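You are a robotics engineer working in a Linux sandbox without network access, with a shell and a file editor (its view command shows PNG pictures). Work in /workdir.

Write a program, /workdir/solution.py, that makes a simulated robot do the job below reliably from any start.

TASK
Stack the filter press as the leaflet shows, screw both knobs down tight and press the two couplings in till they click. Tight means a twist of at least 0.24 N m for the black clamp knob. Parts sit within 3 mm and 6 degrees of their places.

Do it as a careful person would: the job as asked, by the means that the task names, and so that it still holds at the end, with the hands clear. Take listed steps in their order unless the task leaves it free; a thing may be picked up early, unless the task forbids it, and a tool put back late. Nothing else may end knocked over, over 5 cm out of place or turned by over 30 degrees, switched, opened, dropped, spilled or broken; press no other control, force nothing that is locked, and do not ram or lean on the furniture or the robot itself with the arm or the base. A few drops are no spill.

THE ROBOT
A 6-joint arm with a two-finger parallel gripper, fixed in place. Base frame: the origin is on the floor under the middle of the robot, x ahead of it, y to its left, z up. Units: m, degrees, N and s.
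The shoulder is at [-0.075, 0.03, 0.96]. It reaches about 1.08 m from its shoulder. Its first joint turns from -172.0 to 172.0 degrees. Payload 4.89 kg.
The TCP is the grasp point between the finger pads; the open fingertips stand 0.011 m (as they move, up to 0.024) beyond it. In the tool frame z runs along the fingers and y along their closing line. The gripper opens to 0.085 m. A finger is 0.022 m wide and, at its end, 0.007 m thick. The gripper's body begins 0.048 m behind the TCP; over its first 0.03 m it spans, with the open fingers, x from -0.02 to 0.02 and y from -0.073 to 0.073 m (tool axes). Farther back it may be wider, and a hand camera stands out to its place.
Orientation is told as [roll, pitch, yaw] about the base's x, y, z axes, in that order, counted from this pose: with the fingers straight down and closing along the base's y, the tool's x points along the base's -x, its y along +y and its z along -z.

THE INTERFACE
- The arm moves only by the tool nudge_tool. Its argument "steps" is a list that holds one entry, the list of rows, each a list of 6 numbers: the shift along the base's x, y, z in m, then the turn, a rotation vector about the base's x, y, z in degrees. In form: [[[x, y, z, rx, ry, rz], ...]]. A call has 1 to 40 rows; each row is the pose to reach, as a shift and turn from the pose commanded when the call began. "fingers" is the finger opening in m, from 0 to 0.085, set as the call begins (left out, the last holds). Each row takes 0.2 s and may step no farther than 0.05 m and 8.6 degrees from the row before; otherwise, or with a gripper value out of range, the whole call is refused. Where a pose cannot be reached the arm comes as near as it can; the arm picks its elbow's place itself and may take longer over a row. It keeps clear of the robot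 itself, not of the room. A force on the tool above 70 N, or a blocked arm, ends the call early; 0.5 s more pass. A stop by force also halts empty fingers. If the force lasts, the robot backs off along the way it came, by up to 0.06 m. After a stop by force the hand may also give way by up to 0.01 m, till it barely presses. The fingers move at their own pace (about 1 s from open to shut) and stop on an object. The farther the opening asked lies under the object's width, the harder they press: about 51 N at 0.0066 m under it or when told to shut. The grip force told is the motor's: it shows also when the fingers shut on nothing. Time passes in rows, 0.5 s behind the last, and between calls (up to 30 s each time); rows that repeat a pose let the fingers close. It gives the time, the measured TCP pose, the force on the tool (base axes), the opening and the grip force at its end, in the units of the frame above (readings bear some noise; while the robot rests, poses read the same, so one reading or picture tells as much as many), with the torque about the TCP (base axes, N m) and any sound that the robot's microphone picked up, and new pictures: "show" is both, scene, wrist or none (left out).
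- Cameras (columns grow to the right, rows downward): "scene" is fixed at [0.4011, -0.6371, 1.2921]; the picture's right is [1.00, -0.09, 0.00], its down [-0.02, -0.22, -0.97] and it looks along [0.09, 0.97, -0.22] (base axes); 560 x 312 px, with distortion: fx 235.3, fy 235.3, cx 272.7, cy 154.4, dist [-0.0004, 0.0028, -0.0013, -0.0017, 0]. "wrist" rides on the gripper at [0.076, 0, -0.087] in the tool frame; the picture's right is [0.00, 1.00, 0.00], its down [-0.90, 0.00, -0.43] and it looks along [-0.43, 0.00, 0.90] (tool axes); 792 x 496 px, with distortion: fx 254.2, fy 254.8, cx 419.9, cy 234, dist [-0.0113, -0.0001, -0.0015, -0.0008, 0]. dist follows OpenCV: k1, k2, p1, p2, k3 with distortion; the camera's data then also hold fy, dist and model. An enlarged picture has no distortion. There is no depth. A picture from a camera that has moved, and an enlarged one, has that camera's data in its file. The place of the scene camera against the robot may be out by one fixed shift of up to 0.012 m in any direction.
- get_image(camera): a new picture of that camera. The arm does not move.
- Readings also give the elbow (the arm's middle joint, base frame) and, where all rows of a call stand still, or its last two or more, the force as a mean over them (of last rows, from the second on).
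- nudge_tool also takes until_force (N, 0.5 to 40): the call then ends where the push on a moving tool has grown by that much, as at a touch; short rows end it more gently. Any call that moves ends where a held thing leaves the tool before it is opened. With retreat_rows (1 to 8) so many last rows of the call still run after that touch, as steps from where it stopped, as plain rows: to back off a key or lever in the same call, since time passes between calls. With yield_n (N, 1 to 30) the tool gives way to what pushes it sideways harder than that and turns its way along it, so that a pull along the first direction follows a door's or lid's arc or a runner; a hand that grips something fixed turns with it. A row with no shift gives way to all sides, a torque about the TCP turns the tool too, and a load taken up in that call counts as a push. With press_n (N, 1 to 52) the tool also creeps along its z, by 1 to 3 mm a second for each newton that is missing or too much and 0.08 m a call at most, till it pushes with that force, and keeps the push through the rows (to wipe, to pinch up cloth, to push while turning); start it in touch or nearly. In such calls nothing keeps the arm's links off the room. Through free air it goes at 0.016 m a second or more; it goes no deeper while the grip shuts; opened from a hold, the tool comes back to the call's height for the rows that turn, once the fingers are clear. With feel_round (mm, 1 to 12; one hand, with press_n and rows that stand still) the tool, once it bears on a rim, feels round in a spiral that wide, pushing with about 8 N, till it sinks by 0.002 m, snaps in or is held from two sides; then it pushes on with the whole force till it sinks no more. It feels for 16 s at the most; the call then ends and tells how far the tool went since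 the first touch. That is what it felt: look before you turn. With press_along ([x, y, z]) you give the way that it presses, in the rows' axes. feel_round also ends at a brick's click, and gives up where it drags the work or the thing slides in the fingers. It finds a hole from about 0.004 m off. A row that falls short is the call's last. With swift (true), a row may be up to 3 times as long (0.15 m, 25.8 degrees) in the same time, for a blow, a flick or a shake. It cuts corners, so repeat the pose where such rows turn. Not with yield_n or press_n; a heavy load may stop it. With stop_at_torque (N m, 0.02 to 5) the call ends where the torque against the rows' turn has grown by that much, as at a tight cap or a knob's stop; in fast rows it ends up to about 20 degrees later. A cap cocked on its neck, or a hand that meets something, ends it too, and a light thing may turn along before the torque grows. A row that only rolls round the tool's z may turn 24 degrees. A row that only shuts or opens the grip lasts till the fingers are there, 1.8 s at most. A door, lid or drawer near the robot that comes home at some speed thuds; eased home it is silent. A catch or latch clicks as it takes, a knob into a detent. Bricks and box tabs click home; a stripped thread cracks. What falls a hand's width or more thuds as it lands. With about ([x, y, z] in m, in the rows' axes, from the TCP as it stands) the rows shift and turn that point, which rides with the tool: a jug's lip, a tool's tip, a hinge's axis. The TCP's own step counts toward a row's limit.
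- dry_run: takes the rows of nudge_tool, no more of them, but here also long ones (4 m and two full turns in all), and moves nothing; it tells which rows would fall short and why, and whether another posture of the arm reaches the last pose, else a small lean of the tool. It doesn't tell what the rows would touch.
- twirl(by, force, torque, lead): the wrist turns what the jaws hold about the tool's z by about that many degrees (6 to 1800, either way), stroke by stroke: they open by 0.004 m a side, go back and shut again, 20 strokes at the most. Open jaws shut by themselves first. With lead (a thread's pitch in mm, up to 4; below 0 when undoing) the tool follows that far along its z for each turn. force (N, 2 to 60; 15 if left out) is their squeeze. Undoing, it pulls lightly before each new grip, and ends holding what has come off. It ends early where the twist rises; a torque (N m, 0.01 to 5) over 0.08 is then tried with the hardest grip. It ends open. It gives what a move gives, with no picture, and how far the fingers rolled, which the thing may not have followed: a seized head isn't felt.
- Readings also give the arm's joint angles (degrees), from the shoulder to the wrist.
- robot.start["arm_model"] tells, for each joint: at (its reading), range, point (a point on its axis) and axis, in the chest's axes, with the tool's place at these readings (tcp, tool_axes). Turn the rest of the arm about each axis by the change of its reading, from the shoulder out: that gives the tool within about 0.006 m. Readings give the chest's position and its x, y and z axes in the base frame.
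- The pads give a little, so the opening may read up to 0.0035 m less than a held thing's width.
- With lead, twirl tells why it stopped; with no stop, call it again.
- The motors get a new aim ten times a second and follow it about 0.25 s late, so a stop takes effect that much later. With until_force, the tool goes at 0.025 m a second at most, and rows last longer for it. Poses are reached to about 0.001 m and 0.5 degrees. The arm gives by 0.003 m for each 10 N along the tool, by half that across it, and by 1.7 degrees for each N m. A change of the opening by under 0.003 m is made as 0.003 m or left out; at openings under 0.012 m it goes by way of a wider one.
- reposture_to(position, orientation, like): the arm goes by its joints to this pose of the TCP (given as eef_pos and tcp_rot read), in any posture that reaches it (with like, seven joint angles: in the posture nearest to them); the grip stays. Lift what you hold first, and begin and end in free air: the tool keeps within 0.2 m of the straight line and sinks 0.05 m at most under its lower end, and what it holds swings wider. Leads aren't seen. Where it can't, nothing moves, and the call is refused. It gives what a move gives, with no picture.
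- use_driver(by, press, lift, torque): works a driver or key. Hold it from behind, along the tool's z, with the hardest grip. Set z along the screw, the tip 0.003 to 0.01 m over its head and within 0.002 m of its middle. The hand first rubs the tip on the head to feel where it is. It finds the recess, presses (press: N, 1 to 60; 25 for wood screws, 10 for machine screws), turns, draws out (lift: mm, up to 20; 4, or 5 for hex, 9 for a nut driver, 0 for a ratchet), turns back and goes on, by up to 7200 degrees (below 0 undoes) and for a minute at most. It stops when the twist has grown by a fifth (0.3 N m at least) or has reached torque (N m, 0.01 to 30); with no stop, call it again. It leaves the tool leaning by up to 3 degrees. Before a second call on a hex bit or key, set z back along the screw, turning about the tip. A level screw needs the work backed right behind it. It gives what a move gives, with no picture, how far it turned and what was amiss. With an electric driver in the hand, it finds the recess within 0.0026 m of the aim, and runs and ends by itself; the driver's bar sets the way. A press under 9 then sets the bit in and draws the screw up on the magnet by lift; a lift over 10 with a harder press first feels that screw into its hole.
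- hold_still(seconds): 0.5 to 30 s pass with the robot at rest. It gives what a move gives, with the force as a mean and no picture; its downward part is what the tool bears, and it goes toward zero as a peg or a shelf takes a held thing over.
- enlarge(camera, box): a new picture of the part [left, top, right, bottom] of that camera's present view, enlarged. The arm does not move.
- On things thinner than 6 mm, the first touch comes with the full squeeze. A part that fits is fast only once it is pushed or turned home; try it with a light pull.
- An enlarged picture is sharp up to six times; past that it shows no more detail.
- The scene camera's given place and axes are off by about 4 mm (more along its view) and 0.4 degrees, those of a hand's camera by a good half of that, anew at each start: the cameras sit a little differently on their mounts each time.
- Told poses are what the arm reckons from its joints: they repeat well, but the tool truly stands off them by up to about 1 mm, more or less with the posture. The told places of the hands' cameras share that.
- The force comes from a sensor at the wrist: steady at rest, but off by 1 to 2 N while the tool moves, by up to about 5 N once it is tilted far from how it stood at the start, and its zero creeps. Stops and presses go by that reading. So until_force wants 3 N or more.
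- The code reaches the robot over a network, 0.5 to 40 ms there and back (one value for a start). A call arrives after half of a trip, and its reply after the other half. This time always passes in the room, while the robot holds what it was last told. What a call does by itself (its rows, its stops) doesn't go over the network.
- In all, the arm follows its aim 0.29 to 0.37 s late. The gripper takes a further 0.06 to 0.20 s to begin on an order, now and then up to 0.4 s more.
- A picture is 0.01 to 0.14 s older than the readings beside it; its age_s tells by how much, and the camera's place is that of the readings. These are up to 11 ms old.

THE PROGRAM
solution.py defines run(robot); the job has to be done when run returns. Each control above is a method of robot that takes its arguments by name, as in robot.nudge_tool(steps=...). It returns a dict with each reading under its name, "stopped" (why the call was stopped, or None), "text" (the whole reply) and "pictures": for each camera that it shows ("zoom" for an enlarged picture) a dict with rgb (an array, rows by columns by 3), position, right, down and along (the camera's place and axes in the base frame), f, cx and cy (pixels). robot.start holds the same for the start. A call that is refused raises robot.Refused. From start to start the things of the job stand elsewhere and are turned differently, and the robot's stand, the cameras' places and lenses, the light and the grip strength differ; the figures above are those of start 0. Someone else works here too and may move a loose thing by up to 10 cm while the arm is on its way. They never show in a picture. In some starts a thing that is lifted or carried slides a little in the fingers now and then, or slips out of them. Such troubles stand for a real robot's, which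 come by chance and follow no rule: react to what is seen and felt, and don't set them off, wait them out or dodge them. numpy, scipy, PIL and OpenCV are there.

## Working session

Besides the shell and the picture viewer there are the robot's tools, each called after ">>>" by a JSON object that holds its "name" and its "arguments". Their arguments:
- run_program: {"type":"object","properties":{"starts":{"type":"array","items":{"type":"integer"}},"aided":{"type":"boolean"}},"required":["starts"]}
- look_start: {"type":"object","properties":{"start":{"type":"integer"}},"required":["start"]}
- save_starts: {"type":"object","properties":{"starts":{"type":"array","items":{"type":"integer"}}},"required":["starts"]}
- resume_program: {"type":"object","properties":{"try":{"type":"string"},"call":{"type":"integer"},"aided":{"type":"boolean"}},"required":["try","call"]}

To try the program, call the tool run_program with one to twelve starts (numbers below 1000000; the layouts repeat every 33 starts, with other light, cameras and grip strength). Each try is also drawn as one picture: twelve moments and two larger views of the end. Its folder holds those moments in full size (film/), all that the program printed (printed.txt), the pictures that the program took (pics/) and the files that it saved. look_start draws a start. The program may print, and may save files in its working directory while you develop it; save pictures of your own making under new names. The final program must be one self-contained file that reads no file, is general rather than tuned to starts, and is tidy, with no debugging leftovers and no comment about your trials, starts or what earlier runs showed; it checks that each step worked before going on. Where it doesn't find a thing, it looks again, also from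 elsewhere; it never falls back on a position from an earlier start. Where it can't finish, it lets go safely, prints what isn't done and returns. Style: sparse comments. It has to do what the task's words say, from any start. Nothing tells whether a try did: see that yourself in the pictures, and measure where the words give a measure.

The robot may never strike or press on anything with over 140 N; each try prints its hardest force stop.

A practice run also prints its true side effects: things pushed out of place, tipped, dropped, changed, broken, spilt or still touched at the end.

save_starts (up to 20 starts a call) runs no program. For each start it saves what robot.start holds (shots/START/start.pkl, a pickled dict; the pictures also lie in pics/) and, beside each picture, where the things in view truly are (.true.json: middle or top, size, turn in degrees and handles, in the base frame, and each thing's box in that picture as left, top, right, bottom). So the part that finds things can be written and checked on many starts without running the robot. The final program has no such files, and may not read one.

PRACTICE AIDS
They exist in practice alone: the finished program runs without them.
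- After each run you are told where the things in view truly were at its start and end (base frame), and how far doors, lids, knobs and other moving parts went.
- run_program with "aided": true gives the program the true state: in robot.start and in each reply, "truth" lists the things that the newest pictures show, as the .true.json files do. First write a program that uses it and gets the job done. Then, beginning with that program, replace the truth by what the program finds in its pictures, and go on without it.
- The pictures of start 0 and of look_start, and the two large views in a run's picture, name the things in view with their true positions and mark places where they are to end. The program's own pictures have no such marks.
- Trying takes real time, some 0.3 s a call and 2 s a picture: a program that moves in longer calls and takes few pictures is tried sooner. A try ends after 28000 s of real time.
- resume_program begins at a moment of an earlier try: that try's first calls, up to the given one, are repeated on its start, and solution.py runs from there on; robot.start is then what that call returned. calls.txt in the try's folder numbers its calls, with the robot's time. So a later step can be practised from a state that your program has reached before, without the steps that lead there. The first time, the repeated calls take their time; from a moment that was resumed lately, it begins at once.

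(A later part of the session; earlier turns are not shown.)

>>> {"name": "run_program", "arguments": {"starts": [12,13,14,15,16,18,19,20,21,22], "aided": true}}

```text
start 12: the program ran to its end; ended at 21 s after 10 calls; force stops 0; side effects: none; picture: runs/015_start12/film.png
truly, at the start (base frame, m): blue drain plate middle [0.329, 0.402, 0.745], turned 10.0 degrees; white filter pad middle [0.637, 0.393, 0.756], turned -50.0 degrees; yellow spacer frame middle [0.128, 0.515, 0.745], turned -105.0 degrees; blue drain plate middle [0.302, 0.541, 0.745], turned -147.0 degrees; black filter pad middle [0.706, 0.451, 0.756], turned -50.0 degrees; yellow spacer frame middle [0.282, 0.691, 0.745], turned -19.0 degrees; blue drain plate middle [0.463, 0.727, 0.745], turned -55.0 degrees; brown filter pad middle [0.568, 0.335, 0.756], turned -50.0 degrees; yellow spacer frame middle [0.329, 0.856, 0.745], turned 23.0 degrees; steel head plate middle [0.517, 0.205, 0.747], turned -25.0 degrees; white sleeve middle [0.916, 0.34, 0.751], turned 21.0 degrees; white sleeve middle [0.635, 0.178, 0.751], turned 52.0 degrees; black clamp knob middle [0.869, 0.468, 0.75], turned 65.0 degrees; black clamp knob middle [0.779, 0.307, 0.75], turned 98.0 degrees; red inlet coupling middle [0.582, 0.652, 0.748], turned -64.0 degrees; green outlet coupling middle [0.711, 0.34, 0.748], turned 172.0 degrees
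truly, at the end (base frame, m): blue drain plate middle [0.329, 0.402, 0.745], turned 10.0 degrees; white filter pad middle [0.637, 0.393, 0.756], turned -50.0 degrees; yellow spacer frame middle [0.128, 0.515, 0.745], turned -105.0 degrees; blue drain plate middle [0.302, 0.541, 0.745], turned -147.0 degrees; black filter pad middle [0.706, 0.451, 0.756], turned -50.0 degrees; yellow spacer frame middle [0.282, 0.691, 0.745], turned -19.0 degrees; blue drain plate middle [0.463, 0.727, 0.745], turned -55.0 degrees; brown filter pad middle [0.568, 0.335, 0.756], turned -50.0 degrees; yellow spacer frame middle [0.329, 0.856, 0.745], turned 23.0 degrees; steel head plate middle [0.517, 0.205, 0.747], turned -25.0 degrees; white sleeve middle [0.916, 0.34, 0.751], turned 21.0 degrees; white sleeve middle [0.635, 0.178, 0.751], turned 52.0 degrees; black clamp knob middle [0.869, 0.468, 0.75], turned 65.0 degrees; black clamp knob middle [0.779, 0.307, 0.75], turned 98.0 degrees; red inlet coupling middle [0.582, 0.652, 0.748], turned -64.0 degrees; green outlet coupling middle [0.711, 0.34, 0.748], turned 172.0 degrees

start 13: the program ran to its end; ended at 20 s after 10 calls; force stops 0; side effects: none; picture: runs/015_start13/film.png
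truly, at the start (base frame, m): blue drain plate middle [0.374, 0.597, 0.745], turned 15.0 degrees; white filter pad middle [0.676, 0.377, 0.756], turned -45.0 degrees; yellow spacer frame middle [0.178, 0.726, 0.745], turned 133.0 degrees; blue drain plate middle [0.271, 0.491, 0.745], turned 109.0 degrees; black filter pad middle [0.74, 0.44, 0.756], turned -45.0 degrees; yellow spacer frame middle [0.272, 0.839, 0.745], turned -86.0 degrees; blue drain plate middle [0.596, 0.657, 0.745], turned 136.0 degrees; brown filter pad middle [0.612, 0.314, 0.756], turned -45.0 degrees; yellow spacer frame middle [0.477, 0.832, 0.745], turned -150.0 degrees; steel head plate middle [0.581, 0.154, 0.747], turned 24.0 degrees; white sleeve middle [0.665, 0.084, 0.751], turned 146.0 degrees; white sleeve middle [0.654, 0.225, 0.751], turned -66.0 degrees; black clamp knob middle [0.885, 0.358, 0.75], turned 170.0 degrees; black clamp knob middle [0.467, 0.308, 0.75], turned -79.0 degrees; red inlet coupling middle [0.51, 0.367, 0.748], turned 58.0 degrees; green outlet coupling middle [0.374, 0.736, 0.748], turned 46.0 degrees
truly, at the end (base frame, m): blue drain plate middle [0.374, 0.597, 0.745], turned 15.0 degrees; white filter pad middle [0.676, 0.377, 0.756], turned -45.0 degrees; yellow spacer frame middle [0.178, 0.726, 0.745], turned 133.0 degrees; blue drain plate middle [0.271, 0.491, 0.745], turned 109.0 degrees; black filter pad middle [0.74, 0.44, 0.756], turned -45.0 degrees; yellow spacer frame middle [0.272, 0.839, 0.745], turned -86.0 degrees; blue drain plate middle [0.596, 0.657, 0.745], turned 136.0 degrees; brown filter pad middle [0.612, 0.314, 0.756], turned -45.0 degrees; yellow spacer frame middle [0.477, 0.832, 0.745], turned -150.0 degrees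; steel head plate middle [0.581, 0.154, 0.747], turned 24.0 degrees; white sleeve middle [0.665, 0.084, 0.751], turned 146.0 degrees; white sleeve middle [0.654, 0.225, 0.751], turned -66.0 degrees; black clamp knob middle [0.885, 0.358, 0.75], turned 170.0 degrees; black clamp knob middle [0.467, 0.308, 0.75], turned -79.0 degrees; red inlet coupling middle [0.51, 0.367, 0.748], turned 58.0 degrees; filter press base middle [0.545, 0.531, 0.817], turned -45.0 degrees

start 14: the program ran to its end; ended at 21 s after 10 calls; force stops 0; side effects: none; picture: runs/015_start14/film.png
truly, at the start (base frame, m): blue drain plate middle [0.318, 0.517, 0.745], turned 139.0 degrees; white filter pad middle [0.642, 0.451, 0.756], turned -42.0 degrees; yellow spacer frame middle [0.19, 0.638, 0.745], turned -131.0 degrees; blue drain plate middle [0.376, 0.663, 0.745], turned 66.0 degrees; black filter pad middle [0.702, 0.518, 0.756], turned -42.0 degrees; yellow spacer frame middle [0.224, 0.919, 0.745], turned -11.0 degrees; blue drain plate middle [0.474, 0.779, 0.745], turned -41.0 degrees; brown filter pad middle [0.581, 0.384, 0.756], turned -42.0 degrees; yellow spacer frame middle [0.445, 0.952, 0.745], turned -21.0 degrees; steel head plate middle [0.495, 0.312, 0.747], turned -96.0 degrees; white sleeve middle [0.869, 0.512, 0.751], turned -104.0 degrees; white sleeve middle [0.694, 0.379, 0.751], turned 101.0 degrees; black clamp knob middle [0.819, 0.423, 0.75], turned -48.0 degrees; black clamp knob middle [0.92, 0.438, 0.75], turned -79.0 degrees; red inlet coupling middle [0.405, 0.39, 0.748], turned -122.0 degrees; green outlet coupling middle [0.315, 0.794, 0.748], turned 20.0 degrees
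truly, at the end (base frame, m): blue drain plate middle [0.318, 0.517, 0.745], turned 139.0 degrees; white filter pad middle [0.642, 0.451, 0.756], turned -42.0 degrees; yellow spacer frame middle [0.19, 0.638, 0.745], turned -131.0 degrees; blue drain plate middle [0.376, 0.663, 0.745], turned 66.0 degrees; black filter pad middle [0.702, 0.518, 0.756], turned -42.0 degrees; yellow spacer frame middle [0.224, 0.919, 0.745], turned -11.0 degrees; blue drain plate middle [0.474, 0.779, 0.745], turned -41.0 degrees; brown filter pad middle [0.581, 0.384, 0.756], turned -42.0 degrees; yellow spacer frame middle [0.445, 0.952, 0.745], turned -21.0 degrees; steel head plate middle [0.495, 0.312, 0.747], turned -96.0 degrees; white sleeve middle [0.869, 0.512, 0.751], turned -104.0 degrees; white sleeve middle [0.694, 0.379, 0.751], turned 101.0 degrees; black clamp knob middle [0.819, 0.423, 0.75], turned -48.0 degrees; black clamp knob middle [0.92, 0.438, 0.75], turned -79.0 degrees; red inlet coupling middle [0.405, 0.39, 0.748], turned -122.0 degrees; filter press base middle [0.545, 0.601, 0.817], turned -45.0 degrees

start 15: the program ran to its end; ended at 18 s after 10 calls; force stops 0; side effects: none; picture: runs/015_start15/film.png
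truly, at the start (base frame, m): blue drain plate middle [0.347, 0.388, 0.745], turned -26.0 degrees; white filter pad middle [0.68, 0.287, 0.756], turned -43.0 degrees; yellow spacer frame middle [0.218, 0.44, 0.745], turned -123.0 degrees; blue drain plate middle [0.385, 0.521, 0.745], turned -32.0 degrees; black filter pad middle [0.741, 0.353, 0.756], turned -43.0 degrees; yellow spacer frame middle [0.277, 0.675, 0.745], turned 129.0 degrees; blue drain plate middle [0.489, 0.594, 0.745], turned -29.0 degrees; brown filter pad middle [0.618, 0.221, 0.756], turned -43.0 degrees; yellow spacer frame middle [0.376, 0.819, 0.745], turned 8.0 degrees; steel head plate middle [0.689, 0.107, 0.747], turned -167.0 degrees; white sleeve middle [0.893, 0.258, 0.751], turned 123.0 degrees; white sleeve middle [0.861, 0.175, 0.751], turned -114.0 degrees; black clamp knob middle [0.464, 0.256, 0.75], turned 80.0 degrees; black clamp knob middle [0.69, 0.473, 0.75], turned -90.0 degrees; red inlet coupling middle [0.558, 0.281, 0.748], turned 138.0 degrees; green outlet coupling middle [0.453, 0.337, 0.748], turned -153.0 degrees
truly, at the end (base frame, m): blue drain plate middle [0.347, 0.388, 0.745], turned -26.0 degrees; white filter pad middle [0.68, 0.287, 0.756], turned -43.0 degrees; yellow spacer frame middle [0.218, 0.44, 0.745], turned -123.0 degrees; blue drain plate middle [0.385, 0.521, 0.745], turned -32.0 degrees; black filter pad middle [0.741, 0.353, 0.756], turned -43.0 degrees; yellow spacer frame middle [0.277, 0.675, 0.745], turned 129.0 degrees; blue drain plate middle [0.489, 0.594, 0.745], turned -29.0 degrees; brown filter pad middle [0.618, 0.221, 0.756], turned -43.0 degrees; yellow spacer frame middle [0.376, 0.819, 0.745], turned 8.0 degrees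; steel head plate middle [0.689, 0.107, 0.747], turned -167.0 degrees; white sleeve middle [0.893, 0.258, 0.751], turned 123.0 degrees; white sleeve middle [0.861, 0.175, 0.751], turned -114.0 degrees; black clamp knob middle [0.464, 0.256, 0.75], turned 80.0 degrees; black clamp knob middle [0.69, 0.473, 0.75], turned -90.0 degrees; red inlet coupling middle [0.558, 0.281, 0.748], turned 138.0 degrees; green outlet coupling middle [0.453, 0.337, 0.748], turned -153.0 degrees

start 16: the program ran to its end; ended at 18 s after 10 calls; force stops 0; side effects: none; picture: runs/015_start16/film.png
truly, at the start (base frame, m): blue drain plate middle [0.458, 0.479, 0.745], turned -42.0 degrees; white filter pad middle [0.796, 0.281, 0.756], turned -48.0 degrees; yellow spacer frame middle [0.356, 0.582, 0.745], turned -42.0 degrees; blue drain plate middle [0.578, 0.587, 0.745], turned -70.0 degrees; black filter pad middle [0.863, 0.341, 0.756], turned -48.0 degrees; yellow spacer frame middle [0.418, 0.647, 0.745], turned -44.0 degrees; blue drain plate middle [0.487, 0.71, 0.745], turned 148.0 degrees; brown filter pad middle [0.729, 0.222, 0.756], turned -48.0 degrees; yellow spacer frame middle [0.378, 0.297, 0.745], turned -153.0 degrees; steel head plate middle [0.789, 0.061, 0.747], turned 68.0 degrees; white sleeve middle [1.051, 0.276, 0.751], turned 89.0 degrees; black clamp knob middle [0.855, 0.17, 0.75], turned -132.0 degrees; black clamp knob middle [0.945, 0.26, 0.75], turned 88.0 degrees; red inlet coupling middle [0.496, 0.549, 0.748], turned 48.0 degrees; green outlet coupling middle [0.635, 0.224, 0.748], turned 80.0 degrees; coupling block middle [0.571, 0.345, 0.749], turned -45.0 degrees
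truly, at the end (base frame, m): blue drain plate middle [0.458, 0.479, 0.745], turned -42.0 degrees; white filter pad middle [0.796, 0.281, 0.756], turned -48.0 degrees; yellow spacer frame middle [0.356, 0.582, 0.745], turned -42.0 degrees; blue drain plate middle [0.578, 0.587, 0.745], turned -70.0 degrees; black filter pad middle [0.863, 0.341, 0.756], turned -48.0 degrees; yellow spacer frame middle [0.418, 0.647, 0.745], turned -44.0 degrees; blue drain plate middle [0.487, 0.71, 0.745], turned 148.0 degrees; brown filter pad middle [0.729, 0.222, 0.756], turned -48.0 degrees; yellow spacer frame middle [0.378, 0.297, 0.745], turned -153.0 degrees; steel head plate middle [0.789, 0.061, 0.747], turned 68.0 degrees; white sleeve middle [0.966, 0.325, 0.751], turned 89.0 degrees; white sleeve middle [1.051, 0.276, 0.751], turned 89.0 degrees; black clamp knob middle [0.855, 0.17, 0.75], turned -132.0 degrees; black clamp knob middle [0.945, 0.26, 0.75], turned 88.0 degrees; red inlet coupling middle [0.496, 0.549, 0.748], turned 48.0 degrees; green outlet coupling middle [0.635, 0.224, 0.748], turned 80.0 degrees

start 18: the program ran to its end; ended at 19 s after 10 calls; force stops 0; side effects: none; picture: runs/015_start18/film.png
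truly, at the start (base frame, m): blue drain plate middle [0.543, 0.062, 0.745], turned 67.0 degrees; white filter pad middle [0.722, -0.295, 0.756], turned -93.0 degrees; yellow spacer frame middle [0.533, 0.269, 0.745], turned -115.0 degrees; blue drain plate middle [0.499, -0.119, 0.745], turned -80.0 degrees; black filter pad middle [0.812, -0.3, 0.756], turned -93.0 degrees; yellow spacer frame middle [0.704, 0.23, 0.745], turned -109.0 degrees; blue drain plate middle [0.751, 0.061, 0.745], turned 124.0 degrees; brown filter pad middle [0.632, -0.291, 0.756], turned -93.0 degrees; yellow spacer frame middle [0.934, 0.177, 0.745], turned -9.0 degrees; steel head plate middle [0.589, -0.431, 0.747], turned -68.0 degrees; white sleeve middle [0.887, -0.359, 0.751], turned 5.0 degrees; white sleeve middle [0.754, -0.402, 0.751], turned -123.0 degrees; black clamp knob middle [0.817, -0.406, 0.75], turned -87.0 degrees; black clamp knob middle [0.898, -0.495, 0.75], turned 108.0 degrees; red inlet coupling middle [0.518, -0.239, 0.748], turned 172.0 degrees; coupling block middle [0.598, -0.11, 0.749], turned -90.0 degrees
truly, at the end (base frame, m): blue drain plate middle [0.543, 0.062, 0.745], turned 67.0 degrees; white filter pad middle [0.722, -0.295, 0.756], turned -93.0 degrees; yellow spacer frame middle [0.533, 0.269, 0.745], turned -115.0 degrees; blue drain plate middle [0.499, -0.119, 0.745], turned -80.0 degrees; black filter pad middle [0.812, -0.3, 0.756], turned -93.0 degrees; yellow spacer frame middle [0.704, 0.23, 0.745], turned -109.0 degrees; blue drain plate middle [0.751, 0.061, 0.745], turned 124.0 degrees; brown filter pad middle [0.632, -0.291, 0.756], turned -93.0 degrees; yellow spacer frame middle [0.934, 0.177, 0.745], turned -9.0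 degrees; steel head plate middle [0.589, -0.431, 0.747], turned -68.0 degrees; white sleeve middle [0.887, -0.359, 0.751], turned 5.0 degrees; white sleeve middle [0.754, -0.402, 0.751], turned -123.0 degrees; black clamp knob middle [0.817, -0.406, 0.75], turned -87.0 degrees; black clamp knob middle [0.898, -0.495, 0.75], turned 108.0 degrees; red inlet coupling middle [0.518, -0.239, 0.748], turned 172.0 degrees; green outlet coupling middle [0.826, -0.098, 0.748], turned -62.0 degrees

start 19: the program ran to its end; ended at 21 s after 10 calls; force stops 0; side effects: none; picture: runs/015_start19/film.png
truly, at the start (base frame, m): blue drain plate middle [0.821, 0.081, 0.745], turned -173.0 degrees; white filter pad middle [0.866, -0.287, 0.756], turned -85.0 degrees; yellow spacer frame middle [0.619, -0.039, 0.745], turned 106.0 degrees; blue drain plate middle [0.662, 0.252, 0.745], turned 82.0 degrees; black filter pad middle [0.955, -0.279, 0.756], turned -85.0 degrees; yellow spacer frame middle [0.791, 0.261, 0.745], turned -151.0 degrees; blue drain plate middle [0.931, 0.054, 0.745], turned -83.0 degrees; brown filter pad middle [0.776, -0.295, 0.756], turned -85.0 degrees; yellow spacer frame middle [0.986, 0.187, 0.745], turned -19.0 degrees; steel head plate middle [0.629, -0.447, 0.747], turned 163.0 degrees; white sleeve middle [1.02, -0.422, 0.751], turned 103.0 degrees; white sleeve middle [0.849, -0.432, 0.751], turned -105.0 degrees; black clamp knob middle [0.793, -0.425, 0.75], turned 168.0 degrees; black clamp knob middle [0.92, -0.448, 0.75], turned 6.0 degrees; red inlet coupling middle [0.77, -0.19, 0.748], turned -127.0 degrees; green outlet coupling middle [0.68, -0.368, 0.748], turned 80.0 degrees
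truly, at the end (base frame, m): blue drain plate middle [0.821, 0.081, 0.745], turned -173.0 degrees; white filter pad middle [0.866, -0.287, 0.756], turned -85.0 degrees; yellow spacer frame middle [0.619, -0.039, 0.745], turned 106.0 degrees; blue drain plate middle [0.662, 0.252, 0.745], turned 82.0 degrees; black filter pad middle [0.955, -0.279, 0.756], turned -85.0 degrees; yellow spacer frame middle [0.791, 0.261, 0.745], turned -151.0 degrees; blue drain plate middle [0.931, 0.054, 0.745], turned -83.0 degrees; brown filter pad middle [0.776, -0.295, 0.756], turned -85.0 degrees; yellow spacer frame middle [0.986, 0.187, 0.745], turned -19.0 degrees; steel head plate middle [0.629, -0.447, 0.747], turned 163.0 degrees; white sleeve middle [1.02, -0.422, 0.751], turned 103.0 degrees; white sleeve middle [0.849, -0.432, 0.751], turned -105.0 degrees; black clamp knob middle [0.793, -0.425, 0.75], turned 168.0 degrees; black clamp knob middle [0.92, -0.448, 0.75], turned 6.0 degrees; red inlet coupling middle [0.77, -0.19, 0.748], turned -127.0 degrees; green outlet coupling middle [0.68, -0.368, 0.748], turned 80.0 degrees

start 20: the program ran to its end; ended at 20 s after 10 calls; force stops 0; side effects: none; picture: runs/015_start20/film.png
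truly, at the start (base frame, m): blue drain plate middle [0.437, 0.578, 0.745], turned 135.0 degrees; white filter pad middle [0.795, 0.368, 0.756], turned -38.0 degrees; yellow spacer frame middle [0.287, 0.551, 0.745], turned -99.0 degrees; blue drain plate middle [0.526, 0.612, 0.745], turned -47.0 degrees; black filter pad middle [0.85, 0.439, 0.756], turned -38.0 degrees; yellow spacer frame middle [0.321, 0.722, 0.745], turned 154.0 degrees; blue drain plate middle [0.564, 0.711, 0.745], turned -43.0 degrees; brown filter pad middle [0.74, 0.296, 0.756], turned -38.0 degrees; yellow spacer frame middle [0.537, 0.871, 0.745], turned -29.0 degrees; steel head plate middle [0.636, 0.192, 0.747], turned 73.0 degrees; white sleeve middle [0.678, 0.099, 0.751], turned -89.0 degrees; black clamp knob middle [0.794, 0.189, 0.75], turned -48.0 degrees; black clamp knob middle [0.957, 0.347, 0.75], turned -103.0 degrees; red inlet coupling middle [0.445, 0.446, 0.748], turned -129.0 degrees; green outlet coupling middle [0.454, 0.709, 0.748], turned -152.0 degrees
truly, at the end (base frame, m): blue drain plate middle [0.437, 0.578, 0.745], turned 135.0 degrees; white filter pad middle [0.795, 0.368, 0.756], turned -38.0 degrees; yellow spacer frame middle [0.287, 0.551, 0.745], turned -99.0 degrees; blue drain plate middle [0.526, 0.612, 0.745], turned -47.0 degrees; black filter pad middle [0.85, 0.439, 0.756], turned -38.0 degrees; yellow spacer frame middle [0.321, 0.722, 0.745], turned 154.0 degrees; blue drain plate middle [0.564, 0.711, 0.745], turned -43.0 degrees; brown filter pad middle [0.74, 0.296, 0.756], turned -38.0 degrees; yellow spacer frame middle [0.537, 0.871, 0.745], turned -29.0 degrees; steel head plate middle [0.636, 0.192, 0.747], turned 73.0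 degrees; white sleeve middle [0.678, 0.099, 0.751], turned -89.0 degrees; black clamp knob middle [0.794, 0.189, 0.75], turned -48.0 degrees; black clamp knob middle [0.957, 0.347, 0.75], turned -103.0 degrees; green outlet coupling middle [0.454, 0.709, 0.748], turned -152.0 degrees; filter press base middle [0.651, 0.495, 0.817], turned -45.0 degrees; coupling block middle [0.571, 0.416, 0.749], turned -45.0 degrees

start 21: the program ran to its end; ended at 21 s after 10 calls; force stops 0; side effects: none; picture: runs/015_start21/film.png
truly, at the start (base frame, m): blue drain plate middle [0.247, 0.704, 0.745], turned 134.0 degrees; white filter pad middle [0.729, 0.48, 0.756], turned -48.0 degrees; yellow spacer frame middle [0.279, 0.777, 0.745], turned -43.0 degrees; blue drain plate middle [0.399, 0.575, 0.745], turned 30.0 degrees; black filter pad middle [0.797, 0.54, 0.756], turned -48.0 degrees; yellow spacer frame middle [0.326, 0.873, 0.745], turned 140.0 degrees; blue drain plate middle [0.499, 0.769, 0.745], turned -21.0 degrees; brown filter pad middle [0.662, 0.42, 0.756], turned -48.0 degrees; yellow spacer frame middle [0.462, 0.945, 0.745], turned -103.0 degrees; steel head plate middle [0.739, 0.29, 0.747], turned 59.0 degrees; white sleeve middle [0.662, 0.212, 0.751], turned 162.0 degrees; white sleeve middle [0.57, 0.393, 0.751], turned -51.0 degrees; black clamp knob middle [0.602, 0.312, 0.75], turned 106.0 degrees; black clamp knob middle [0.922, 0.52, 0.75], turned -73.0 degrees; red inlet coupling middle [0.443, 0.408, 0.748], turned -160.0 degrees; green outlet coupling middle [0.509, 0.461, 0.748], turned -1.0 degrees
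truly, at the end (base frame, m): blue drain plate middle [0.247, 0.704, 0.745], turned 134.0 degrees; white filter pad middle [0.729, 0.48, 0.756], turned -48.0 degrees; yellow spacer frame middle [0.279, 0.777, 0.745], turned -43.0 degrees; blue drain plate middle [0.399, 0.575, 0.745], turned 30.0 degrees; black filter pad middle [0.797, 0.54, 0.756], turned -48.0 degrees; yellow spacer frame middle [0.326, 0.873, 0.745], turned 140.0 degrees; blue drain plate middle [0.499, 0.769, 0.745], turned -21.0 degrees; brown filter pad middle [0.662, 0.42, 0.756], turned -48.0 degrees; yellow spacer frame middle [0.462, 0.945, 0.745], turned -103.0 degrees; steel head plate middle [0.739, 0.29, 0.747], turned 59.0 degrees; white sleeve middle [0.662, 0.212, 0.751], turned 162.0 degrees; white sleeve middle [0.57, 0.393, 0.751], turned -51.0 degrees; black clamp knob middle [0.602, 0.312, 0.75], turned 106.0 degrees; black clamp knob middle [0.922, 0.52, 0.75], turned -73.0 degrees; red inlet coupling middle [0.443, 0.408, 0.748], turned -160.0 degrees; green outlet coupling middle [0.509, 0.461, 0.748], turned -1.0 degrees

start 22: the program ran to its end; ended at 20 s after 10 calls; force stops 0; side effects: none; picture: runs/015_start22/film.png
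truly, at the start (base frame, m): blue drain plate middle [0.435, 0.542, 0.745], turned -42.0 degrees; white filter pad middle [0.734, 0.331, 0.756], turned -45.0 degrees; yellow spacer frame middle [0.269, 0.374, 0.745], turned 144.0 degrees; blue drain plate middle [0.217, 0.594, 0.745], turned 35.0 degrees; black filter pad middle [0.798, 0.395, 0.756], turned -45.0 degrees; yellow spacer frame middle [0.317, 0.67, 0.745], turned -38.0 degrees; blue drain plate middle [0.506, 0.598, 0.745], turned 130.0 degrees; brown filter pad middle [0.67, 0.267, 0.756], turned -45.0 degrees; yellow spacer frame middle [0.526, 0.804, 0.745], turned 100.0 degrees; steel head plate middle [0.766, 0.106, 0.747], turned -117.0 degrees; white sleeve middle [0.571, 0.125, 0.751], turned 22.0 degrees; white sleeve middle [0.62, 0.226, 0.751], turned -101.0 degrees; black clamp knob middle [0.956, 0.361, 0.75], turned 33.0 degrees; black clamp knob middle [0.857, 0.227, 0.75], turned 67.0 degrees; red inlet coupling middle [0.527, 0.304, 0.748], turned 39.0 degrees; green outlet coupling middle [0.574, 0.629, 0.748], turned -167.0 degrees
truly, at the end (base frame, m): blue drain plate middle [0.435, 0.542, 0.745], turned -42.0 degrees; white filter pad middle [0.734, 0.331, 0.756], turned -45.0 degrees; yellow spacer frame middle [0.269, 0.374, 0.745], turned 144.0 degrees; blue drain plate middle [0.217, 0.594, 0.745], turned 35.0 degrees; black filter pad middle [0.798, 0.395, 0.756], turned -45.0 degrees; yellow spacer frame middle [0.317, 0.67, 0.745], turned -38.0 degrees; blue drain plate middle [0.506, 0.598, 0.745], turned 130.0 degrees; brown filter pad middle [0.67, 0.267, 0.756], turned -45.0 degrees; yellow spacer frame middle [0.526, 0.804, 0.745], turned 100.0 degrees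; steel head plate middle [0.766, 0.106, 0.747], turned -117.0 degrees; white sleeve middle [0.571, 0.125, 0.751], turned 22.0 degrees; white sleeve middle [0.62, 0.226, 0.751], turned -101.0 degrees; black clamp knob middle [0.956, 0.361, 0.75], turned 33.0 degrees; black clamp knob middle [0.857, 0.227, 0.75], turned 67.0 degrees; red inlet coupling middle [0.527, 0.304, 0.748], turned 39.0 degrees; green outlet coupling middle [0.574, 0.629, 0.748], turned -167.0 degrees
```

>>> {"name": "run_program", "arguments": {"starts": [23,24,25,26,27,28,29,30,31,32], "aided": true}}

```text
start 23: the program ran to its end; ended at 20 s after 10 calls; force stops 0; side effects: none; picture: runs/016_start23/film.png
truly, at the start (base frame, m): blue drain plate middle [0.193, 0.505, 0.745], turned -68.0 degrees; white filter pad middle [0.555, 0.385, 0.756], turned -45.0 degrees; yellow spacer frame middle [0.147, 0.755, 0.745], turned 141.0 degrees; blue drain plate middle [0.356, 0.617, 0.745], turned -117.0 degrees; black filter pad middle [0.619, 0.448, 0.756], turned -45.0 degrees; yellow spacer frame middle [0.256, 0.766, 0.745], turned -49.0 degrees; blue drain plate middle [0.409, 0.713, 0.745], turned -43.0 degrees; brown filter pad middle [0.491, 0.322, 0.756], turned -45.0 degrees; yellow spacer frame middle [0.355, 0.936, 0.745], turned -17.0 degrees; steel head plate middle [0.742, 0.267, 0.747], turned 45.0 degrees; white sleeve middle [0.65, 0.215, 0.751], turned 62.0 degrees; white sleeve middle [0.496, 0.169, 0.751], turned -88.0 degrees; black clamp knob middle [0.819, 0.49, 0.75], turned -79.0 degrees; black clamp knob middle [0.857, 0.36, 0.75], turned 112.0 degrees; red inlet coupling middle [0.35, 0.407, 0.748], turned -122.0 degrees;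 green outlet coupling middle [0.215, 0.618, 0.748], turned -144.0 degrees
truly, at the end (base frame, m): blue drain plate middle [0.193, 0.505, 0.745], turned -68.0 degrees; white filter pad middle [0.555, 0.385, 0.756], turned -45.0 degrees; yellow spacer frame middle [0.147, 0.755, 0.745], turned 141.0 degrees; blue drain plate middle [0.356, 0.617, 0.745], turned -117.0 degrees; black filter pad middle [0.619, 0.448, 0.756], turned -45.0 degrees; yellow spacer frame middle [0.256, 0.766, 0.745], turned -49.0 degrees; blue drain plate middle [0.409, 0.713, 0.745], turned -43.0 degrees; brown filter pad middle [0.491, 0.322, 0.756], turned -45.0 degrees; yellow spacer frame middle [0.355, 0.936, 0.745], turned -17.0 degrees; steel head plate middle [0.742, 0.267, 0.747], turned 45.0 degrees; white sleeve middle [0.65, 0.215, 0.751], turned 62.0 degrees; white sleeve middle [0.496, 0.169, 0.751], turned -88.0 degrees; black clamp knob middle [0.819, 0.49, 0.75], turned -79.0 degrees; black clamp knob middle [0.857, 0.36, 0.75], turned 112.0 degrees; red inlet coupling middle [0.35, 0.407, 0.748], turned -122.0 degrees; filter press base middle [0.474, 0.531, 0.817], turned -45.0 degrees

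start 24: the program ran to its end; ended at 18 s after 10 calls; force stops 0; side effects: none; picture: runs/016_start24/film.png
truly, at the start (base frame, m): blue drain plate middle [0.304, 0.394, 0.745], turned 2.0 degrees; white filter pad middle [0.676, 0.314, 0.756], turned -48.0 degrees; yellow spacer frame middle [0.234, 0.569, 0.745], turned -37.0 degrees; blue drain plate middle [0.451, 0.61, 0.745], turned -43.0 degrees; black filter pad middle [0.743, 0.374, 0.756], turned -48.0 degrees; yellow spacer frame middle [0.306, 0.719, 0.745], turned -33.0 degrees; blue drain plate middle [0.517, 0.686, 0.745], turned -52.0 degrees; brown filter pad middle [0.609, 0.254, 0.756], turned -48.0 degrees; yellow spacer frame middle [0.465, 0.856, 0.745], turned -55.0 degrees; steel head plate middle [0.693, 0.172, 0.747], turned 50.0 degrees; white sleeve middle [0.442, 0.339, 0.751], turned -80.0 degrees; white sleeve middle [0.689, 0.529, 0.751], turned -29.0 degrees; black clamp knob middle [0.919, 0.465, 0.75], turned -63.0 degrees; black clamp knob middle [0.957, 0.339, 0.75], turned -92.0 degrees; red inlet coupling middle [0.334, 0.511, 0.748], turned -67.0 degrees; green outlet coupling middle [0.407, 0.486, 0.748], turned 16.0 degrees
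truly, at the end (base frame, m): blue drain plate middle [0.304, 0.394, 0.745], turned 2.0 degrees; white filter pad middle [0.676, 0.314, 0.756], turned -48.0 degrees; yellow spacer frame middle [0.234, 0.569, 0.745], turned -37.0 degrees; blue drain plate middle [0.451, 0.61, 0.745], turned -43.0 degrees; black filter pad middle [0.743, 0.374, 0.756], turned -48.0 degrees; yellow spacer frame middle [0.306, 0.719, 0.745], turned -33.0 degrees; blue drain plate middle [0.517, 0.686, 0.745], turned -52.0 degrees; brown filter pad middle [0.609, 0.254, 0.756], turned -48.0 degrees; yellow spacer frame middle [0.465, 0.856, 0.745], turned -55.0 degrees; steel head plate middle [0.693, 0.172, 0.747], turned 50.0 degrees; white sleeve middle [0.442, 0.339, 0.751], turned -80.0 degrees; white sleeve middle [0.689, 0.529, 0.751], turned -29.0 degrees; black clamp knob middle [0.919, 0.465, 0.75], turned -63.0 degrees; black clamp knob middle [0.957, 0.339, 0.75], turned -92.0 degrees; red inlet coupling middle [0.334, 0.511, 0.748], turned -67.0 degrees; green outlet coupling middle [0.407, 0.486, 0.748], turned 16.0 degrees

start 25: the program ran to its end; ended at 19 s after 10 calls; force stops 0; side effects: none; picture: runs/016_start25/film.png
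truly, at the start (base frame, m): blue drain plate middle [0.48, 0.582, 0.745], turned -32.0 degrees; white filter pad middle [0.769, 0.366, 0.756], turned -45.0 degrees; yellow spacer frame middle [0.226, 0.58, 0.745], turned -63.0 degrees; blue drain plate middle [0.453, 0.394, 0.745], turned -122.0 degrees; black filter pad middle [0.833, 0.43, 0.756], turned -45.0 degrees; yellow spacer frame middle [0.352, 0.688, 0.745], turned -50.0 degrees; blue drain plate middle [0.542, 0.666, 0.745], turned 138.0 degrees; brown filter pad middle [0.706, 0.303, 0.756], turned -45.0 degrees; yellow spacer frame middle [0.453, 0.809, 0.745], turned 143.0 degrees; steel head plate middle [0.652, 0.118, 0.747], turned -35.0 degrees; white sleeve middle [0.489, 0.277, 0.751], turned 101.0 degrees; white sleeve middle [0.909, 0.337, 0.751], turned -172.0 degrees; black clamp knob middle [0.819, 0.263, 0.75], turned 44.0 degrees; black clamp knob middle [0.973, 0.268, 0.75], turned 105.0 degrees; red inlet coupling middle [0.888, 0.263, 0.748], turned 44.0 degrees; green outlet coupling middle [0.36, 0.518, 0.748], turned 79.0 degrees
truly, at the end (base frame, m): blue drain plate middle [0.48, 0.582, 0.745], turned -32.0 degrees; white filter pad middle [0.769, 0.366, 0.756], turned -45.0 degrees; yellow spacer frame middle [0.226, 0.58, 0.745], turned -63.0 degrees; blue drain plate middle [0.453, 0.394, 0.745], turned -122.0 degrees; black filter pad middle [0.833, 0.43, 0.756], turned -45.0 degrees; yellow spacer frame middle [0.352, 0.688, 0.745], turned -50.0 degrees; blue drain plate middle [0.542, 0.666, 0.745], turned 138.0 degrees; brown filter pad middle [0.706, 0.303, 0.756], turned -45.0 degrees; yellow spacer frame middle [0.453, 0.809, 0.745], turned 143.0 degrees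; steel head plate middle [0.652, 0.118, 0.747], turned -35.0 degrees; white sleeve middle [0.489, 0.277, 0.751], turned 101.0 degrees; white sleeve middle [0.909, 0.337, 0.751], turned -172.0 degrees; black clamp knob middle [0.819, 0.263, 0.75], turned 44.0 degrees; black clamp knob middle [0.973, 0.268, 0.75], turned 105.0 degrees; red inlet coupling middle [0.888, 0.263, 0.748], turned 44.0 degrees; filter press base middle [0.651, 0.495, 0.817], turned -45.0 degrees

start 26: the program ran to its end; ended at 20 s after 10 calls; force stops 0; side effects: none; picture: runs/016_start26/film.png
truly, at the start (base frame, m): blue drain plate middle [0.301, 0.616, 0.745], turned -133.0 degrees; white filter pad middle [0.696, 0.447, 0.756], turned -47.0 degrees; yellow spacer frame middle [0.249, 0.716, 0.745], turned 142.0 degrees; blue drain plate middle [0.317, 0.507, 0.745], turned 55.0 degrees; black filter pad middle [0.762, 0.508, 0.756], turned -47.0 degrees; yellow spacer frame middle [0.322, 0.805, 0.745], turned -69.0 degrees; blue drain plate middle [0.468, 0.702, 0.745], turned 52.0 degrees; brown filter pad middle [0.63, 0.386, 0.756], turned -47.0 degrees; yellow spacer frame middle [0.471, 0.869, 0.745], turned 179.0 degrees; steel head plate middle [0.399, 0.354, 0.747], turned -32.0 degrees; white sleeve middle [0.827, 0.359, 0.751], turned 17.0 degrees; white sleeve middle [0.975, 0.49, 0.751], turned 11.0 degrees; black clamp knob middle [0.694, 0.263, 0.75], turned -47.0 degrees; black clamp knob middle [0.67, 0.645, 0.75], turned 164.0 degrees; red inlet coupling middle [0.428, 0.443, 0.748], turned -177.0 degrees; green outlet coupling middle [0.816, 0.421, 0.748], turned 100.0 degrees
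truly, at the end (base frame, m): blue drain plate middle [0.301, 0.616, 0.745], turned -133.0 degrees; white filter pad middle [0.696, 0.447, 0.756], turned -47.0 degrees; yellow spacer frame middle [0.249, 0.716, 0.745], turned 142.0 degrees; blue drain plate middle [0.317, 0.507, 0.745], turned 55.0 degrees; black filter pad middle [0.762, 0.508, 0.756], turned -47.0 degrees; yellow spacer frame middle [0.322, 0.805, 0.745], turned -69.0 degrees; blue drain plate middle [0.468, 0.702, 0.745], turned 52.0 degrees; brown filter pad middle [0.63, 0.386, 0.756], turned -47.0 degrees; yellow spacer frame middle [0.471, 0.869, 0.745], turned 179.0 degrees; steel head plate middle [0.399, 0.354, 0.747], turned -32.0 degrees; white sleeve middle [0.827, 0.359, 0.751], turned 17.0 degrees; white sleeve middle [0.975, 0.49, 0.751], turned 11.0 degrees; black clamp knob middle [0.694, 0.263, 0.75], turned -47.0 degrees; black clamp knob middle [0.67, 0.645, 0.75], turned 164.0 degrees; red inlet coupling middle [0.428, 0.443, 0.748], turned -177.0 degrees; green outlet coupling middle [0.816, 0.421, 0.748], turned 100.0 degrees

start 27: the program ran to its end; ended at 20 s after 10 calls; force stops 0; side effects: none; picture: runs/016_start27/film.png
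truly, at the start (base frame, m): blue drain plate middle [0.387, 0.41, 0.745], turned -138.0 degrees; white filter pad middle [0.746, 0.412, 0.756], turned -40.0 degrees; yellow spacer frame middle [0.26, 0.592, 0.745], turned -68.0 degrees; blue drain plate middle [0.524, 0.903, 0.745], turned 127.0 degrees; black filter pad middle [0.804, 0.481, 0.756], turned -40.0 degrees; yellow spacer frame middle [0.416, 0.695, 0.745], turned 134.0 degrees; blue drain plate middle [0.539, 0.684, 0.745], turned -42.0 degrees; brown filter pad middle [0.688, 0.343, 0.756], turned -40.0 degrees; yellow spacer frame middle [0.432, 0.85, 0.745], turned -60.0 degrees; steel head plate middle [0.538, 0.295, 0.747], turned 29.0 degrees; white sleeve middle [0.757, 0.265, 0.751], turned 174.0 degrees; white sleeve middle [0.693, 0.21, 0.751], turned 28.0 degrees; black clamp knob middle [0.951, 0.51, 0.75], turned -30.0 degrees; black clamp knob middle [0.789, 0.22, 0.75], turned 149.0 degrees; red inlet coupling middle [0.469, 0.584, 0.748], turned -176.0 degrees; green outlet coupling middle [0.498, 0.408, 0.748], turned -106.0 degrees
truly, at the end (base frame, m): blue drain plate middle [0.387, 0.41, 0.745], turned -138.0 degrees; white filter pad middle [0.746, 0.412, 0.756], turned -40.0 degrees; yellow spacer frame middle [0.26, 0.592, 0.745], turned -68.0 degrees; blue drain plate middle [0.524, 0.903, 0.745], turned 127.0 degrees; black filter pad middle [0.804, 0.481, 0.756], turned -40.0 degrees; yellow spacer frame middle [0.416, 0.695, 0.745], turned 134.0 degrees; blue drain plate middle [0.539, 0.684, 0.745], turned -42.0 degrees; brown filter pad middle [0.688, 0.343, 0.756], turned -40.0 degrees; yellow spacer frame middle [0.432, 0.85, 0.745], turned -60.0 degrees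; steel head plate middle [0.538, 0.295, 0.747], turned 29.0 degrees; white sleeve middle [0.757, 0.265, 0.751], turned 174.0 degrees; white sleeve middle [0.693, 0.21, 0.751], turned 28.0 degrees; black clamp knob middle [0.951, 0.51, 0.75], turned -30.0 degrees; black clamp knob middle [0.789, 0.22, 0.75], turned 149.0 degrees; red inlet coupling middle [0.469, 0.584, 0.748], turned -176.0 degrees; green outlet coupling middle [0.498, 0.408, 0.748], turned -106.0 degrees

start 28: the program ran to its end; ended at 18 s after 10 calls; force stops 0; side effects: none; picture: runs/016_start28/film.png
truly, at the start (base frame, m): blue drain plate middle [0.485, 0.78, 0.745], turned -130.0 degrees; white filter pad middle [0.699, 0.296, 0.756], turned -45.0 degrees; yellow spacer frame middle [0.234, 0.549, 0.745], turned 109.0 degrees; blue drain plate middle [0.418, 0.495, 0.745], turned -45.0 degrees; black filter pad middle [0.762, 0.359, 0.756], turned -45.0 degrees; yellow spacer frame middle [0.327, 0.769, 0.745], turned -152.0 degrees; blue drain plate middle [0.478, 0.617, 0.745], turned 146.0 degrees; brown filter pad middle [0.635, 0.232, 0.756], turned -45.0 degrees; yellow spacer frame middle [0.304, 0.343, 0.745], turned -49.0 degrees; steel head plate middle [0.699, 0.142, 0.747], turned 38.0 degrees; white sleeve middle [0.801, 0.226, 0.751], turned -45.0 degrees; white sleeve middle [0.971, 0.257, 0.751], turned -100.0 degrees; black clamp knob middle [0.753, 0.08, 0.75], turned -114.0 degrees; black clamp knob middle [0.877, 0.205, 0.75], turned 76.0 degrees; red inlet coupling middle [0.709, 0.426, 0.748], turned -63.0 degrees; green outlet coupling middle [0.387, 0.7, 0.748], turned -98.0 degrees
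truly, at the end (base frame, m): blue drain plate middle [0.485, 0.78, 0.745], turned -130.0 degrees; white filter pad middle [0.699, 0.296, 0.756], turned -45.0 degrees; yellow spacer frame middle [0.234, 0.549, 0.745], turned 109.0 degrees; blue drain plate middle [0.418, 0.495, 0.745], turned -45.0 degrees; black filter pad middle [0.762, 0.359, 0.756], turned -45.0 degrees; yellow spacer frame middle [0.327, 0.769, 0.745], turned -152.0 degrees; blue drain plate middle [0.478, 0.617, 0.745], turned 146.0 degrees; brown filter pad middle [0.635, 0.232, 0.756], turned -45.0 degrees; yellow spacer frame middle [0.304, 0.343, 0.745], turned -49.0 degrees; steel head plate middle [0.699, 0.142, 0.747], turned 38.0 degrees; white sleeve middle [0.971, 0.257, 0.751], turned -100.0 degrees; black clamp knob middle [0.753, 0.08, 0.75], turned -114.0 degrees; black clamp knob middle [0.877, 0.205, 0.75], turned 76.0 degrees; red inlet coupling middle [0.709, 0.426, 0.748], turned -63.0 degrees; green outlet coupling middle [0.387, 0.7, 0.748], turned -98.0 degrees; filter press base middle [0.58, 0.425, 0.817], turned -45.0 degrees

start 29: the program ran to its end; ended at 20 s after 10 calls; force stops 0; side effects: none; picture: runs/016_start29/film.png
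truly, at the start (base frame, m): blue drain plate middle [0.248, 0.451, 0.745], turned 52.0 degrees; white filter pad middle [0.663, 0.402, 0.756], turned -45.0 degrees; yellow spacer frame middle [0.362, 0.755, 0.745], turned 33.0 degrees; blue drain plate middle [0.407, 0.634, 0.745], turned -49.0 degrees; black filter pad middle [0.727, 0.465, 0.756], turned -45.0 degrees; yellow spacer frame middle [0.166, 0.753, 0.745], turned 147.0 degrees; blue drain plate middle [0.472, 0.693, 0.745], turned -43.0 degrees; brown filter pad middle [0.6, 0.338, 0.756], turned -45.0 degrees; yellow spacer frame middle [0.469, 0.905, 0.745], turned 104.0 degrees; steel head plate middle [0.569, 0.23, 0.747], turned 141.0 degrees; white sleeve middle [0.8, 0.317, 0.751], turned -137.0 degrees; white sleeve middle [0.687, 0.259, 0.751], turned 99.0 degrees; black clamp knob middle [0.886, 0.45, 0.75], turned 10.0 degrees; black clamp knob middle [0.812, 0.398, 0.75], turned -136.0 degrees; red inlet coupling middle [0.375, 0.351, 0.748], turned 96.0 degrees; green outlet coupling middle [0.379, 0.498, 0.748], turned -169.0 degrees
truly, at the end (base frame, m): blue drain plate middle [0.248, 0.451, 0.745], turned 52.0 degrees; white filter pad middle [0.663, 0.402, 0.756], turned -45.0 degrees; yellow spacer frame middle [0.362, 0.755, 0.745], turned 33.0 degrees; blue drain plate middle [0.407, 0.634, 0.745], turned -49.0 degrees; black filter pad middle [0.727, 0.465, 0.756], turned -45.0 degrees; yellow spacer frame middle [0.166, 0.753, 0.745], turned 147.0 degrees; blue drain plate middle [0.472, 0.693, 0.745], turned -43.0 degrees; brown filter pad middle [0.6, 0.338, 0.756], turned -45.0 degrees; yellow spacer frame middle [0.469, 0.905, 0.745], turned 104.0 degrees; steel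 head plate middle [0.569, 0.23, 0.747], turned 141.0 degrees; white sleeve middle [0.8, 0.317, 0.751], turned -137.0 degrees; white sleeve middle [0.687, 0.259, 0.751], turned 99.0 degrees; black clamp knob middle [0.886, 0.45, 0.75], turned 10.0 degrees; black clamp knob middle [0.812, 0.398, 0.75], turned -136.0 degrees; red inlet coupling middle [0.375, 0.351, 0.748], turned 96.0 degrees; filter press base middle [0.545, 0.531, 0.817], turned -45.0 degrees

start 30: the program ran to its end; ended at 19 s after 10 calls; force stops 0; side effects: none; picture: runs/016_start30/film.png
truly, at the start (base frame, m): blue drain plate middle [0.243, 0.353, 0.745], turned 83.0 degrees; white filter pad middle [0.661, 0.333, 0.756], turned -41.0 degrees; yellow spacer frame middle [0.104, 0.61, 0.745], turned -126.0 degrees; blue drain plate middle [0.414, 0.583, 0.745], turned -45.0 degrees; black filter pad middle [0.72, 0.401, 0.756], turned -41.0 degrees; yellow spacer frame middle [0.275, 0.571, 0.745], turned -43.0 degrees; blue drain plate middle [0.477, 0.641, 0.745], turned -47.0 degrees; brown filter pad middle [0.602, 0.265, 0.756], turned -41.0 degrees; yellow spacer frame middle [0.351, 0.81, 0.745], turned 150.0 degrees; steel head plate middle [0.484, 0.191, 0.747], turned 77.0 degrees; white sleeve middle [0.761, 0.214, 0.751], turned -52.0 degrees; black clamp knob middle [0.791, 0.297, 0.75], turned 175.0 degrees; black clamp knob middle [0.533, 0.102, 0.75], turned -25.0 degrees; red inlet coupling middle [0.329, 0.476, 0.748], turned -28.0 degrees; green outlet coupling middle [0.399, 0.373, 0.748], turned -80.0 degrees; coupling block middle [0.46, 0.367, 0.749], turned -57.0 degrees
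truly, at the end (base frame, m): blue drain plate middle [0.243, 0.353, 0.745], turned 83.0 degrees; white filter pad middle [0.661, 0.333, 0.756], turned -41.0 degrees; yellow spacer frame middle [0.104, 0.61, 0.745], turned -126.0 degrees; blue drain plate middle [0.414, 0.583, 0.745], turned -45.0 degrees; black filter pad middle [0.72, 0.401, 0.756], turned -41.0 degrees; yellow spacer frame middle [0.275, 0.571, 0.745], turned -43.0 degrees; blue drain plate middle [0.477, 0.641, 0.745], turned -47.0 degrees; brown filter pad middle [0.602, 0.265, 0.756], turned -41.0 degrees; yellow spacer frame middle [0.351, 0.81, 0.745], turned 150.0 degrees; steel head plate middle [0.484, 0.191, 0.747], turned 77.0 degrees; white sleeve middle [0.982, 0.371, 0.751], turned 43.0 degrees; black clamp knob middle [0.791, 0.297, 0.75], turned 175.0 degrees; black clamp knob middle [0.533, 0.102, 0.75], turned -25.0 degrees; filter press base middle [0.545, 0.46, 0.817], turned -45.0 degrees; coupling block middle [0.46, 0.367, 0.749], turned -57.0 degrees; leaflet middle [0.705, 0.634, 0.873], turned -46.0 degrees

start 31: the program ran to its end; ended at 21 s after 10 calls; force stops 0; side effects: none; picture: runs/016_start31/film.png
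truly, at the start (base frame, m): blue drain plate middle [0.244, 0.495, 0.745], turned -62.0 degrees; white filter pad middle [0.685, 0.429, 0.756], turned -43.0 degrees; yellow spacer frame middle [0.293, 0.63, 0.745], turned 25.0 degrees; blue drain plate middle [0.374, 0.555, 0.745], turned 67.0 degrees; black filter pad middle [0.746, 0.495, 0.756], turned -43.0 degrees; yellow spacer frame middle [0.322, 0.784, 0.745], turned -32.0 degrees; blue drain plate middle [0.515, 0.726, 0.745], turned 86.0 degrees; brown filter pad middle [0.624, 0.363, 0.756], turned -43.0 degrees; yellow spacer frame middle [0.389, 0.897, 0.745], turned 111.0 degrees; steel head plate middle [0.794, 0.277, 0.747], turned -51.0 degrees; white sleeve middle [0.806, 0.377, 0.751], turned -146.0 degrees; white sleeve middle [0.517, 0.32, 0.751], turned 61.0 degrees; black clamp knob middle [0.948, 0.481, 0.75], turned 128.0 degrees; black clamp knob middle [0.699, 0.136, 0.75], turned -122.0 degrees; red inlet coupling middle [0.853, 0.492, 0.748], turned 37.0 degrees; green outlet coupling middle [0.669, 0.615, 0.748], turned 108.0 degrees
truly, at the end (base frame, m): blue drain plate middle [0.244, 0.495, 0.745], turned -62.0 degrees; white filter pad middle [0.685, 0.429, 0.756], turned -43.0 degrees; yellow spacer frame middle [0.293, 0.63, 0.745], turned 25.0 degrees; blue drain plate middle [0.374, 0.555, 0.745], turned 67.0 degrees; black filter pad middle [0.746, 0.495, 0.756], turned -43.0 degrees; yellow spacer frame middle [0.322, 0.784, 0.745], turned -32.0 degrees; blue drain plate middle [0.515, 0.726, 0.745], turned 86.0 degrees; brown filter pad middle [0.624, 0.363, 0.756], turned -43.0 degrees; yellow spacer frame middle [0.389, 0.897, 0.745], turned 111.0 degrees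; steel head plate middle [0.794, 0.277, 0.747], turned -51.0 degrees; white sleeve middle [0.806, 0.377, 0.751], turned -146.0 degrees; white sleeve middle [0.517, 0.32, 0.751], turned 61.0 degrees; black clamp knob middle [0.948, 0.481, 0.75], turned 128.0 degrees; black clamp knob middle [0.699, 0.136, 0.75], turned -122.0 degrees; red inlet coupling middle [0.853, 0.492, 0.748], turned 37.0 degrees; green outlet coupling middle [0.669, 0.615, 0.748], turned 108.0 degrees

start 32: the program ran to its end; ended at 19 s after 10 calls; force stops 0; side effects: none; picture: runs/016_start32/film.png
truly, at the start (base frame, m): blue drain plate middle [0.401, 0.464, 0.745], turned -53.0 degrees; white filter pad middle [0.734, 0.26, 0.756], turned -45.0 degrees; yellow spacer frame middle [0.267, 0.302, 0.745], turned -74.0 degrees; blue drain plate middle [0.481, 0.517, 0.745], turned -59.0 degrees; black filter pad middle [0.798, 0.324, 0.756], turned -45.0 degrees; yellow spacer frame middle [0.284, 0.688, 0.745], turned 69.0 degrees; blue drain plate middle [0.547, 0.576, 0.745], turned -45.0 degrees; brown filter pad middle [0.67, 0.197, 0.756], turned -45.0 degrees; yellow spacer frame middle [0.528, 0.78, 0.745], turned 135.0 degrees; steel head plate middle [0.841, 0.195, 0.747], turned 45.0 degrees; white sleeve middle [0.613, 0.265, 0.751], turned 155.0 degrees; white sleeve middle [0.718, 0.093, 0.751], turned 43.0 degrees; black clamp knob middle [1.004, 0.279, 0.75], turned -81.0 degrees; black clamp knob middle [0.858, 0.096, 0.75], turned 170.0 degrees; red inlet coupling middle [0.442, 0.341, 0.748], turned 152.0 degrees; green outlet coupling middle [0.483, 0.244, 0.748], turned 21.0 degrees
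truly, at the end (base frame, m): blue drain plate middle [0.401, 0.464, 0.745], turned -53.0 degrees; white filter pad middle [0.734, 0.26, 0.756], turned -45.0 degrees; yellow spacer frame middle [0.267, 0.302, 0.745], turned -74.0 degrees; blue drain plate middle [0.481, 0.517, 0.745], turned -59.0 degrees; black filter pad middle [0.798, 0.324, 0.756], turned -45.0 degrees; yellow spacer frame middle [0.284, 0.688, 0.745], turned 69.0 degrees; blue drain plate middle [0.547, 0.576, 0.745], turned -45.0 degrees; brown filter pad middle [0.67, 0.197, 0.756], turned -45.0 degrees; yellow spacer frame middle [0.528, 0.78, 0.745], turned 135.0 degrees; steel head plate middle [0.841, 0.195, 0.747], turned 45.0 degrees; white sleeve middle [0.613, 0.265, 0.751], turned 155.0 degrees; white sleeve middle [0.718, 0.093, 0.751], turned 43.0 degrees; black clamp knob middle [1.004, 0.279, 0.75], turned -81.0 degrees; black clamp knob middle [0.858, 0.096, 0.75], turned 170.0 degrees; red inlet coupling middle [0.442, 0.341, 0.748], turned 152.0 degrees; green outlet coupling middle [0.483, 0.244, 0.748], turned 21.0 degrees
```

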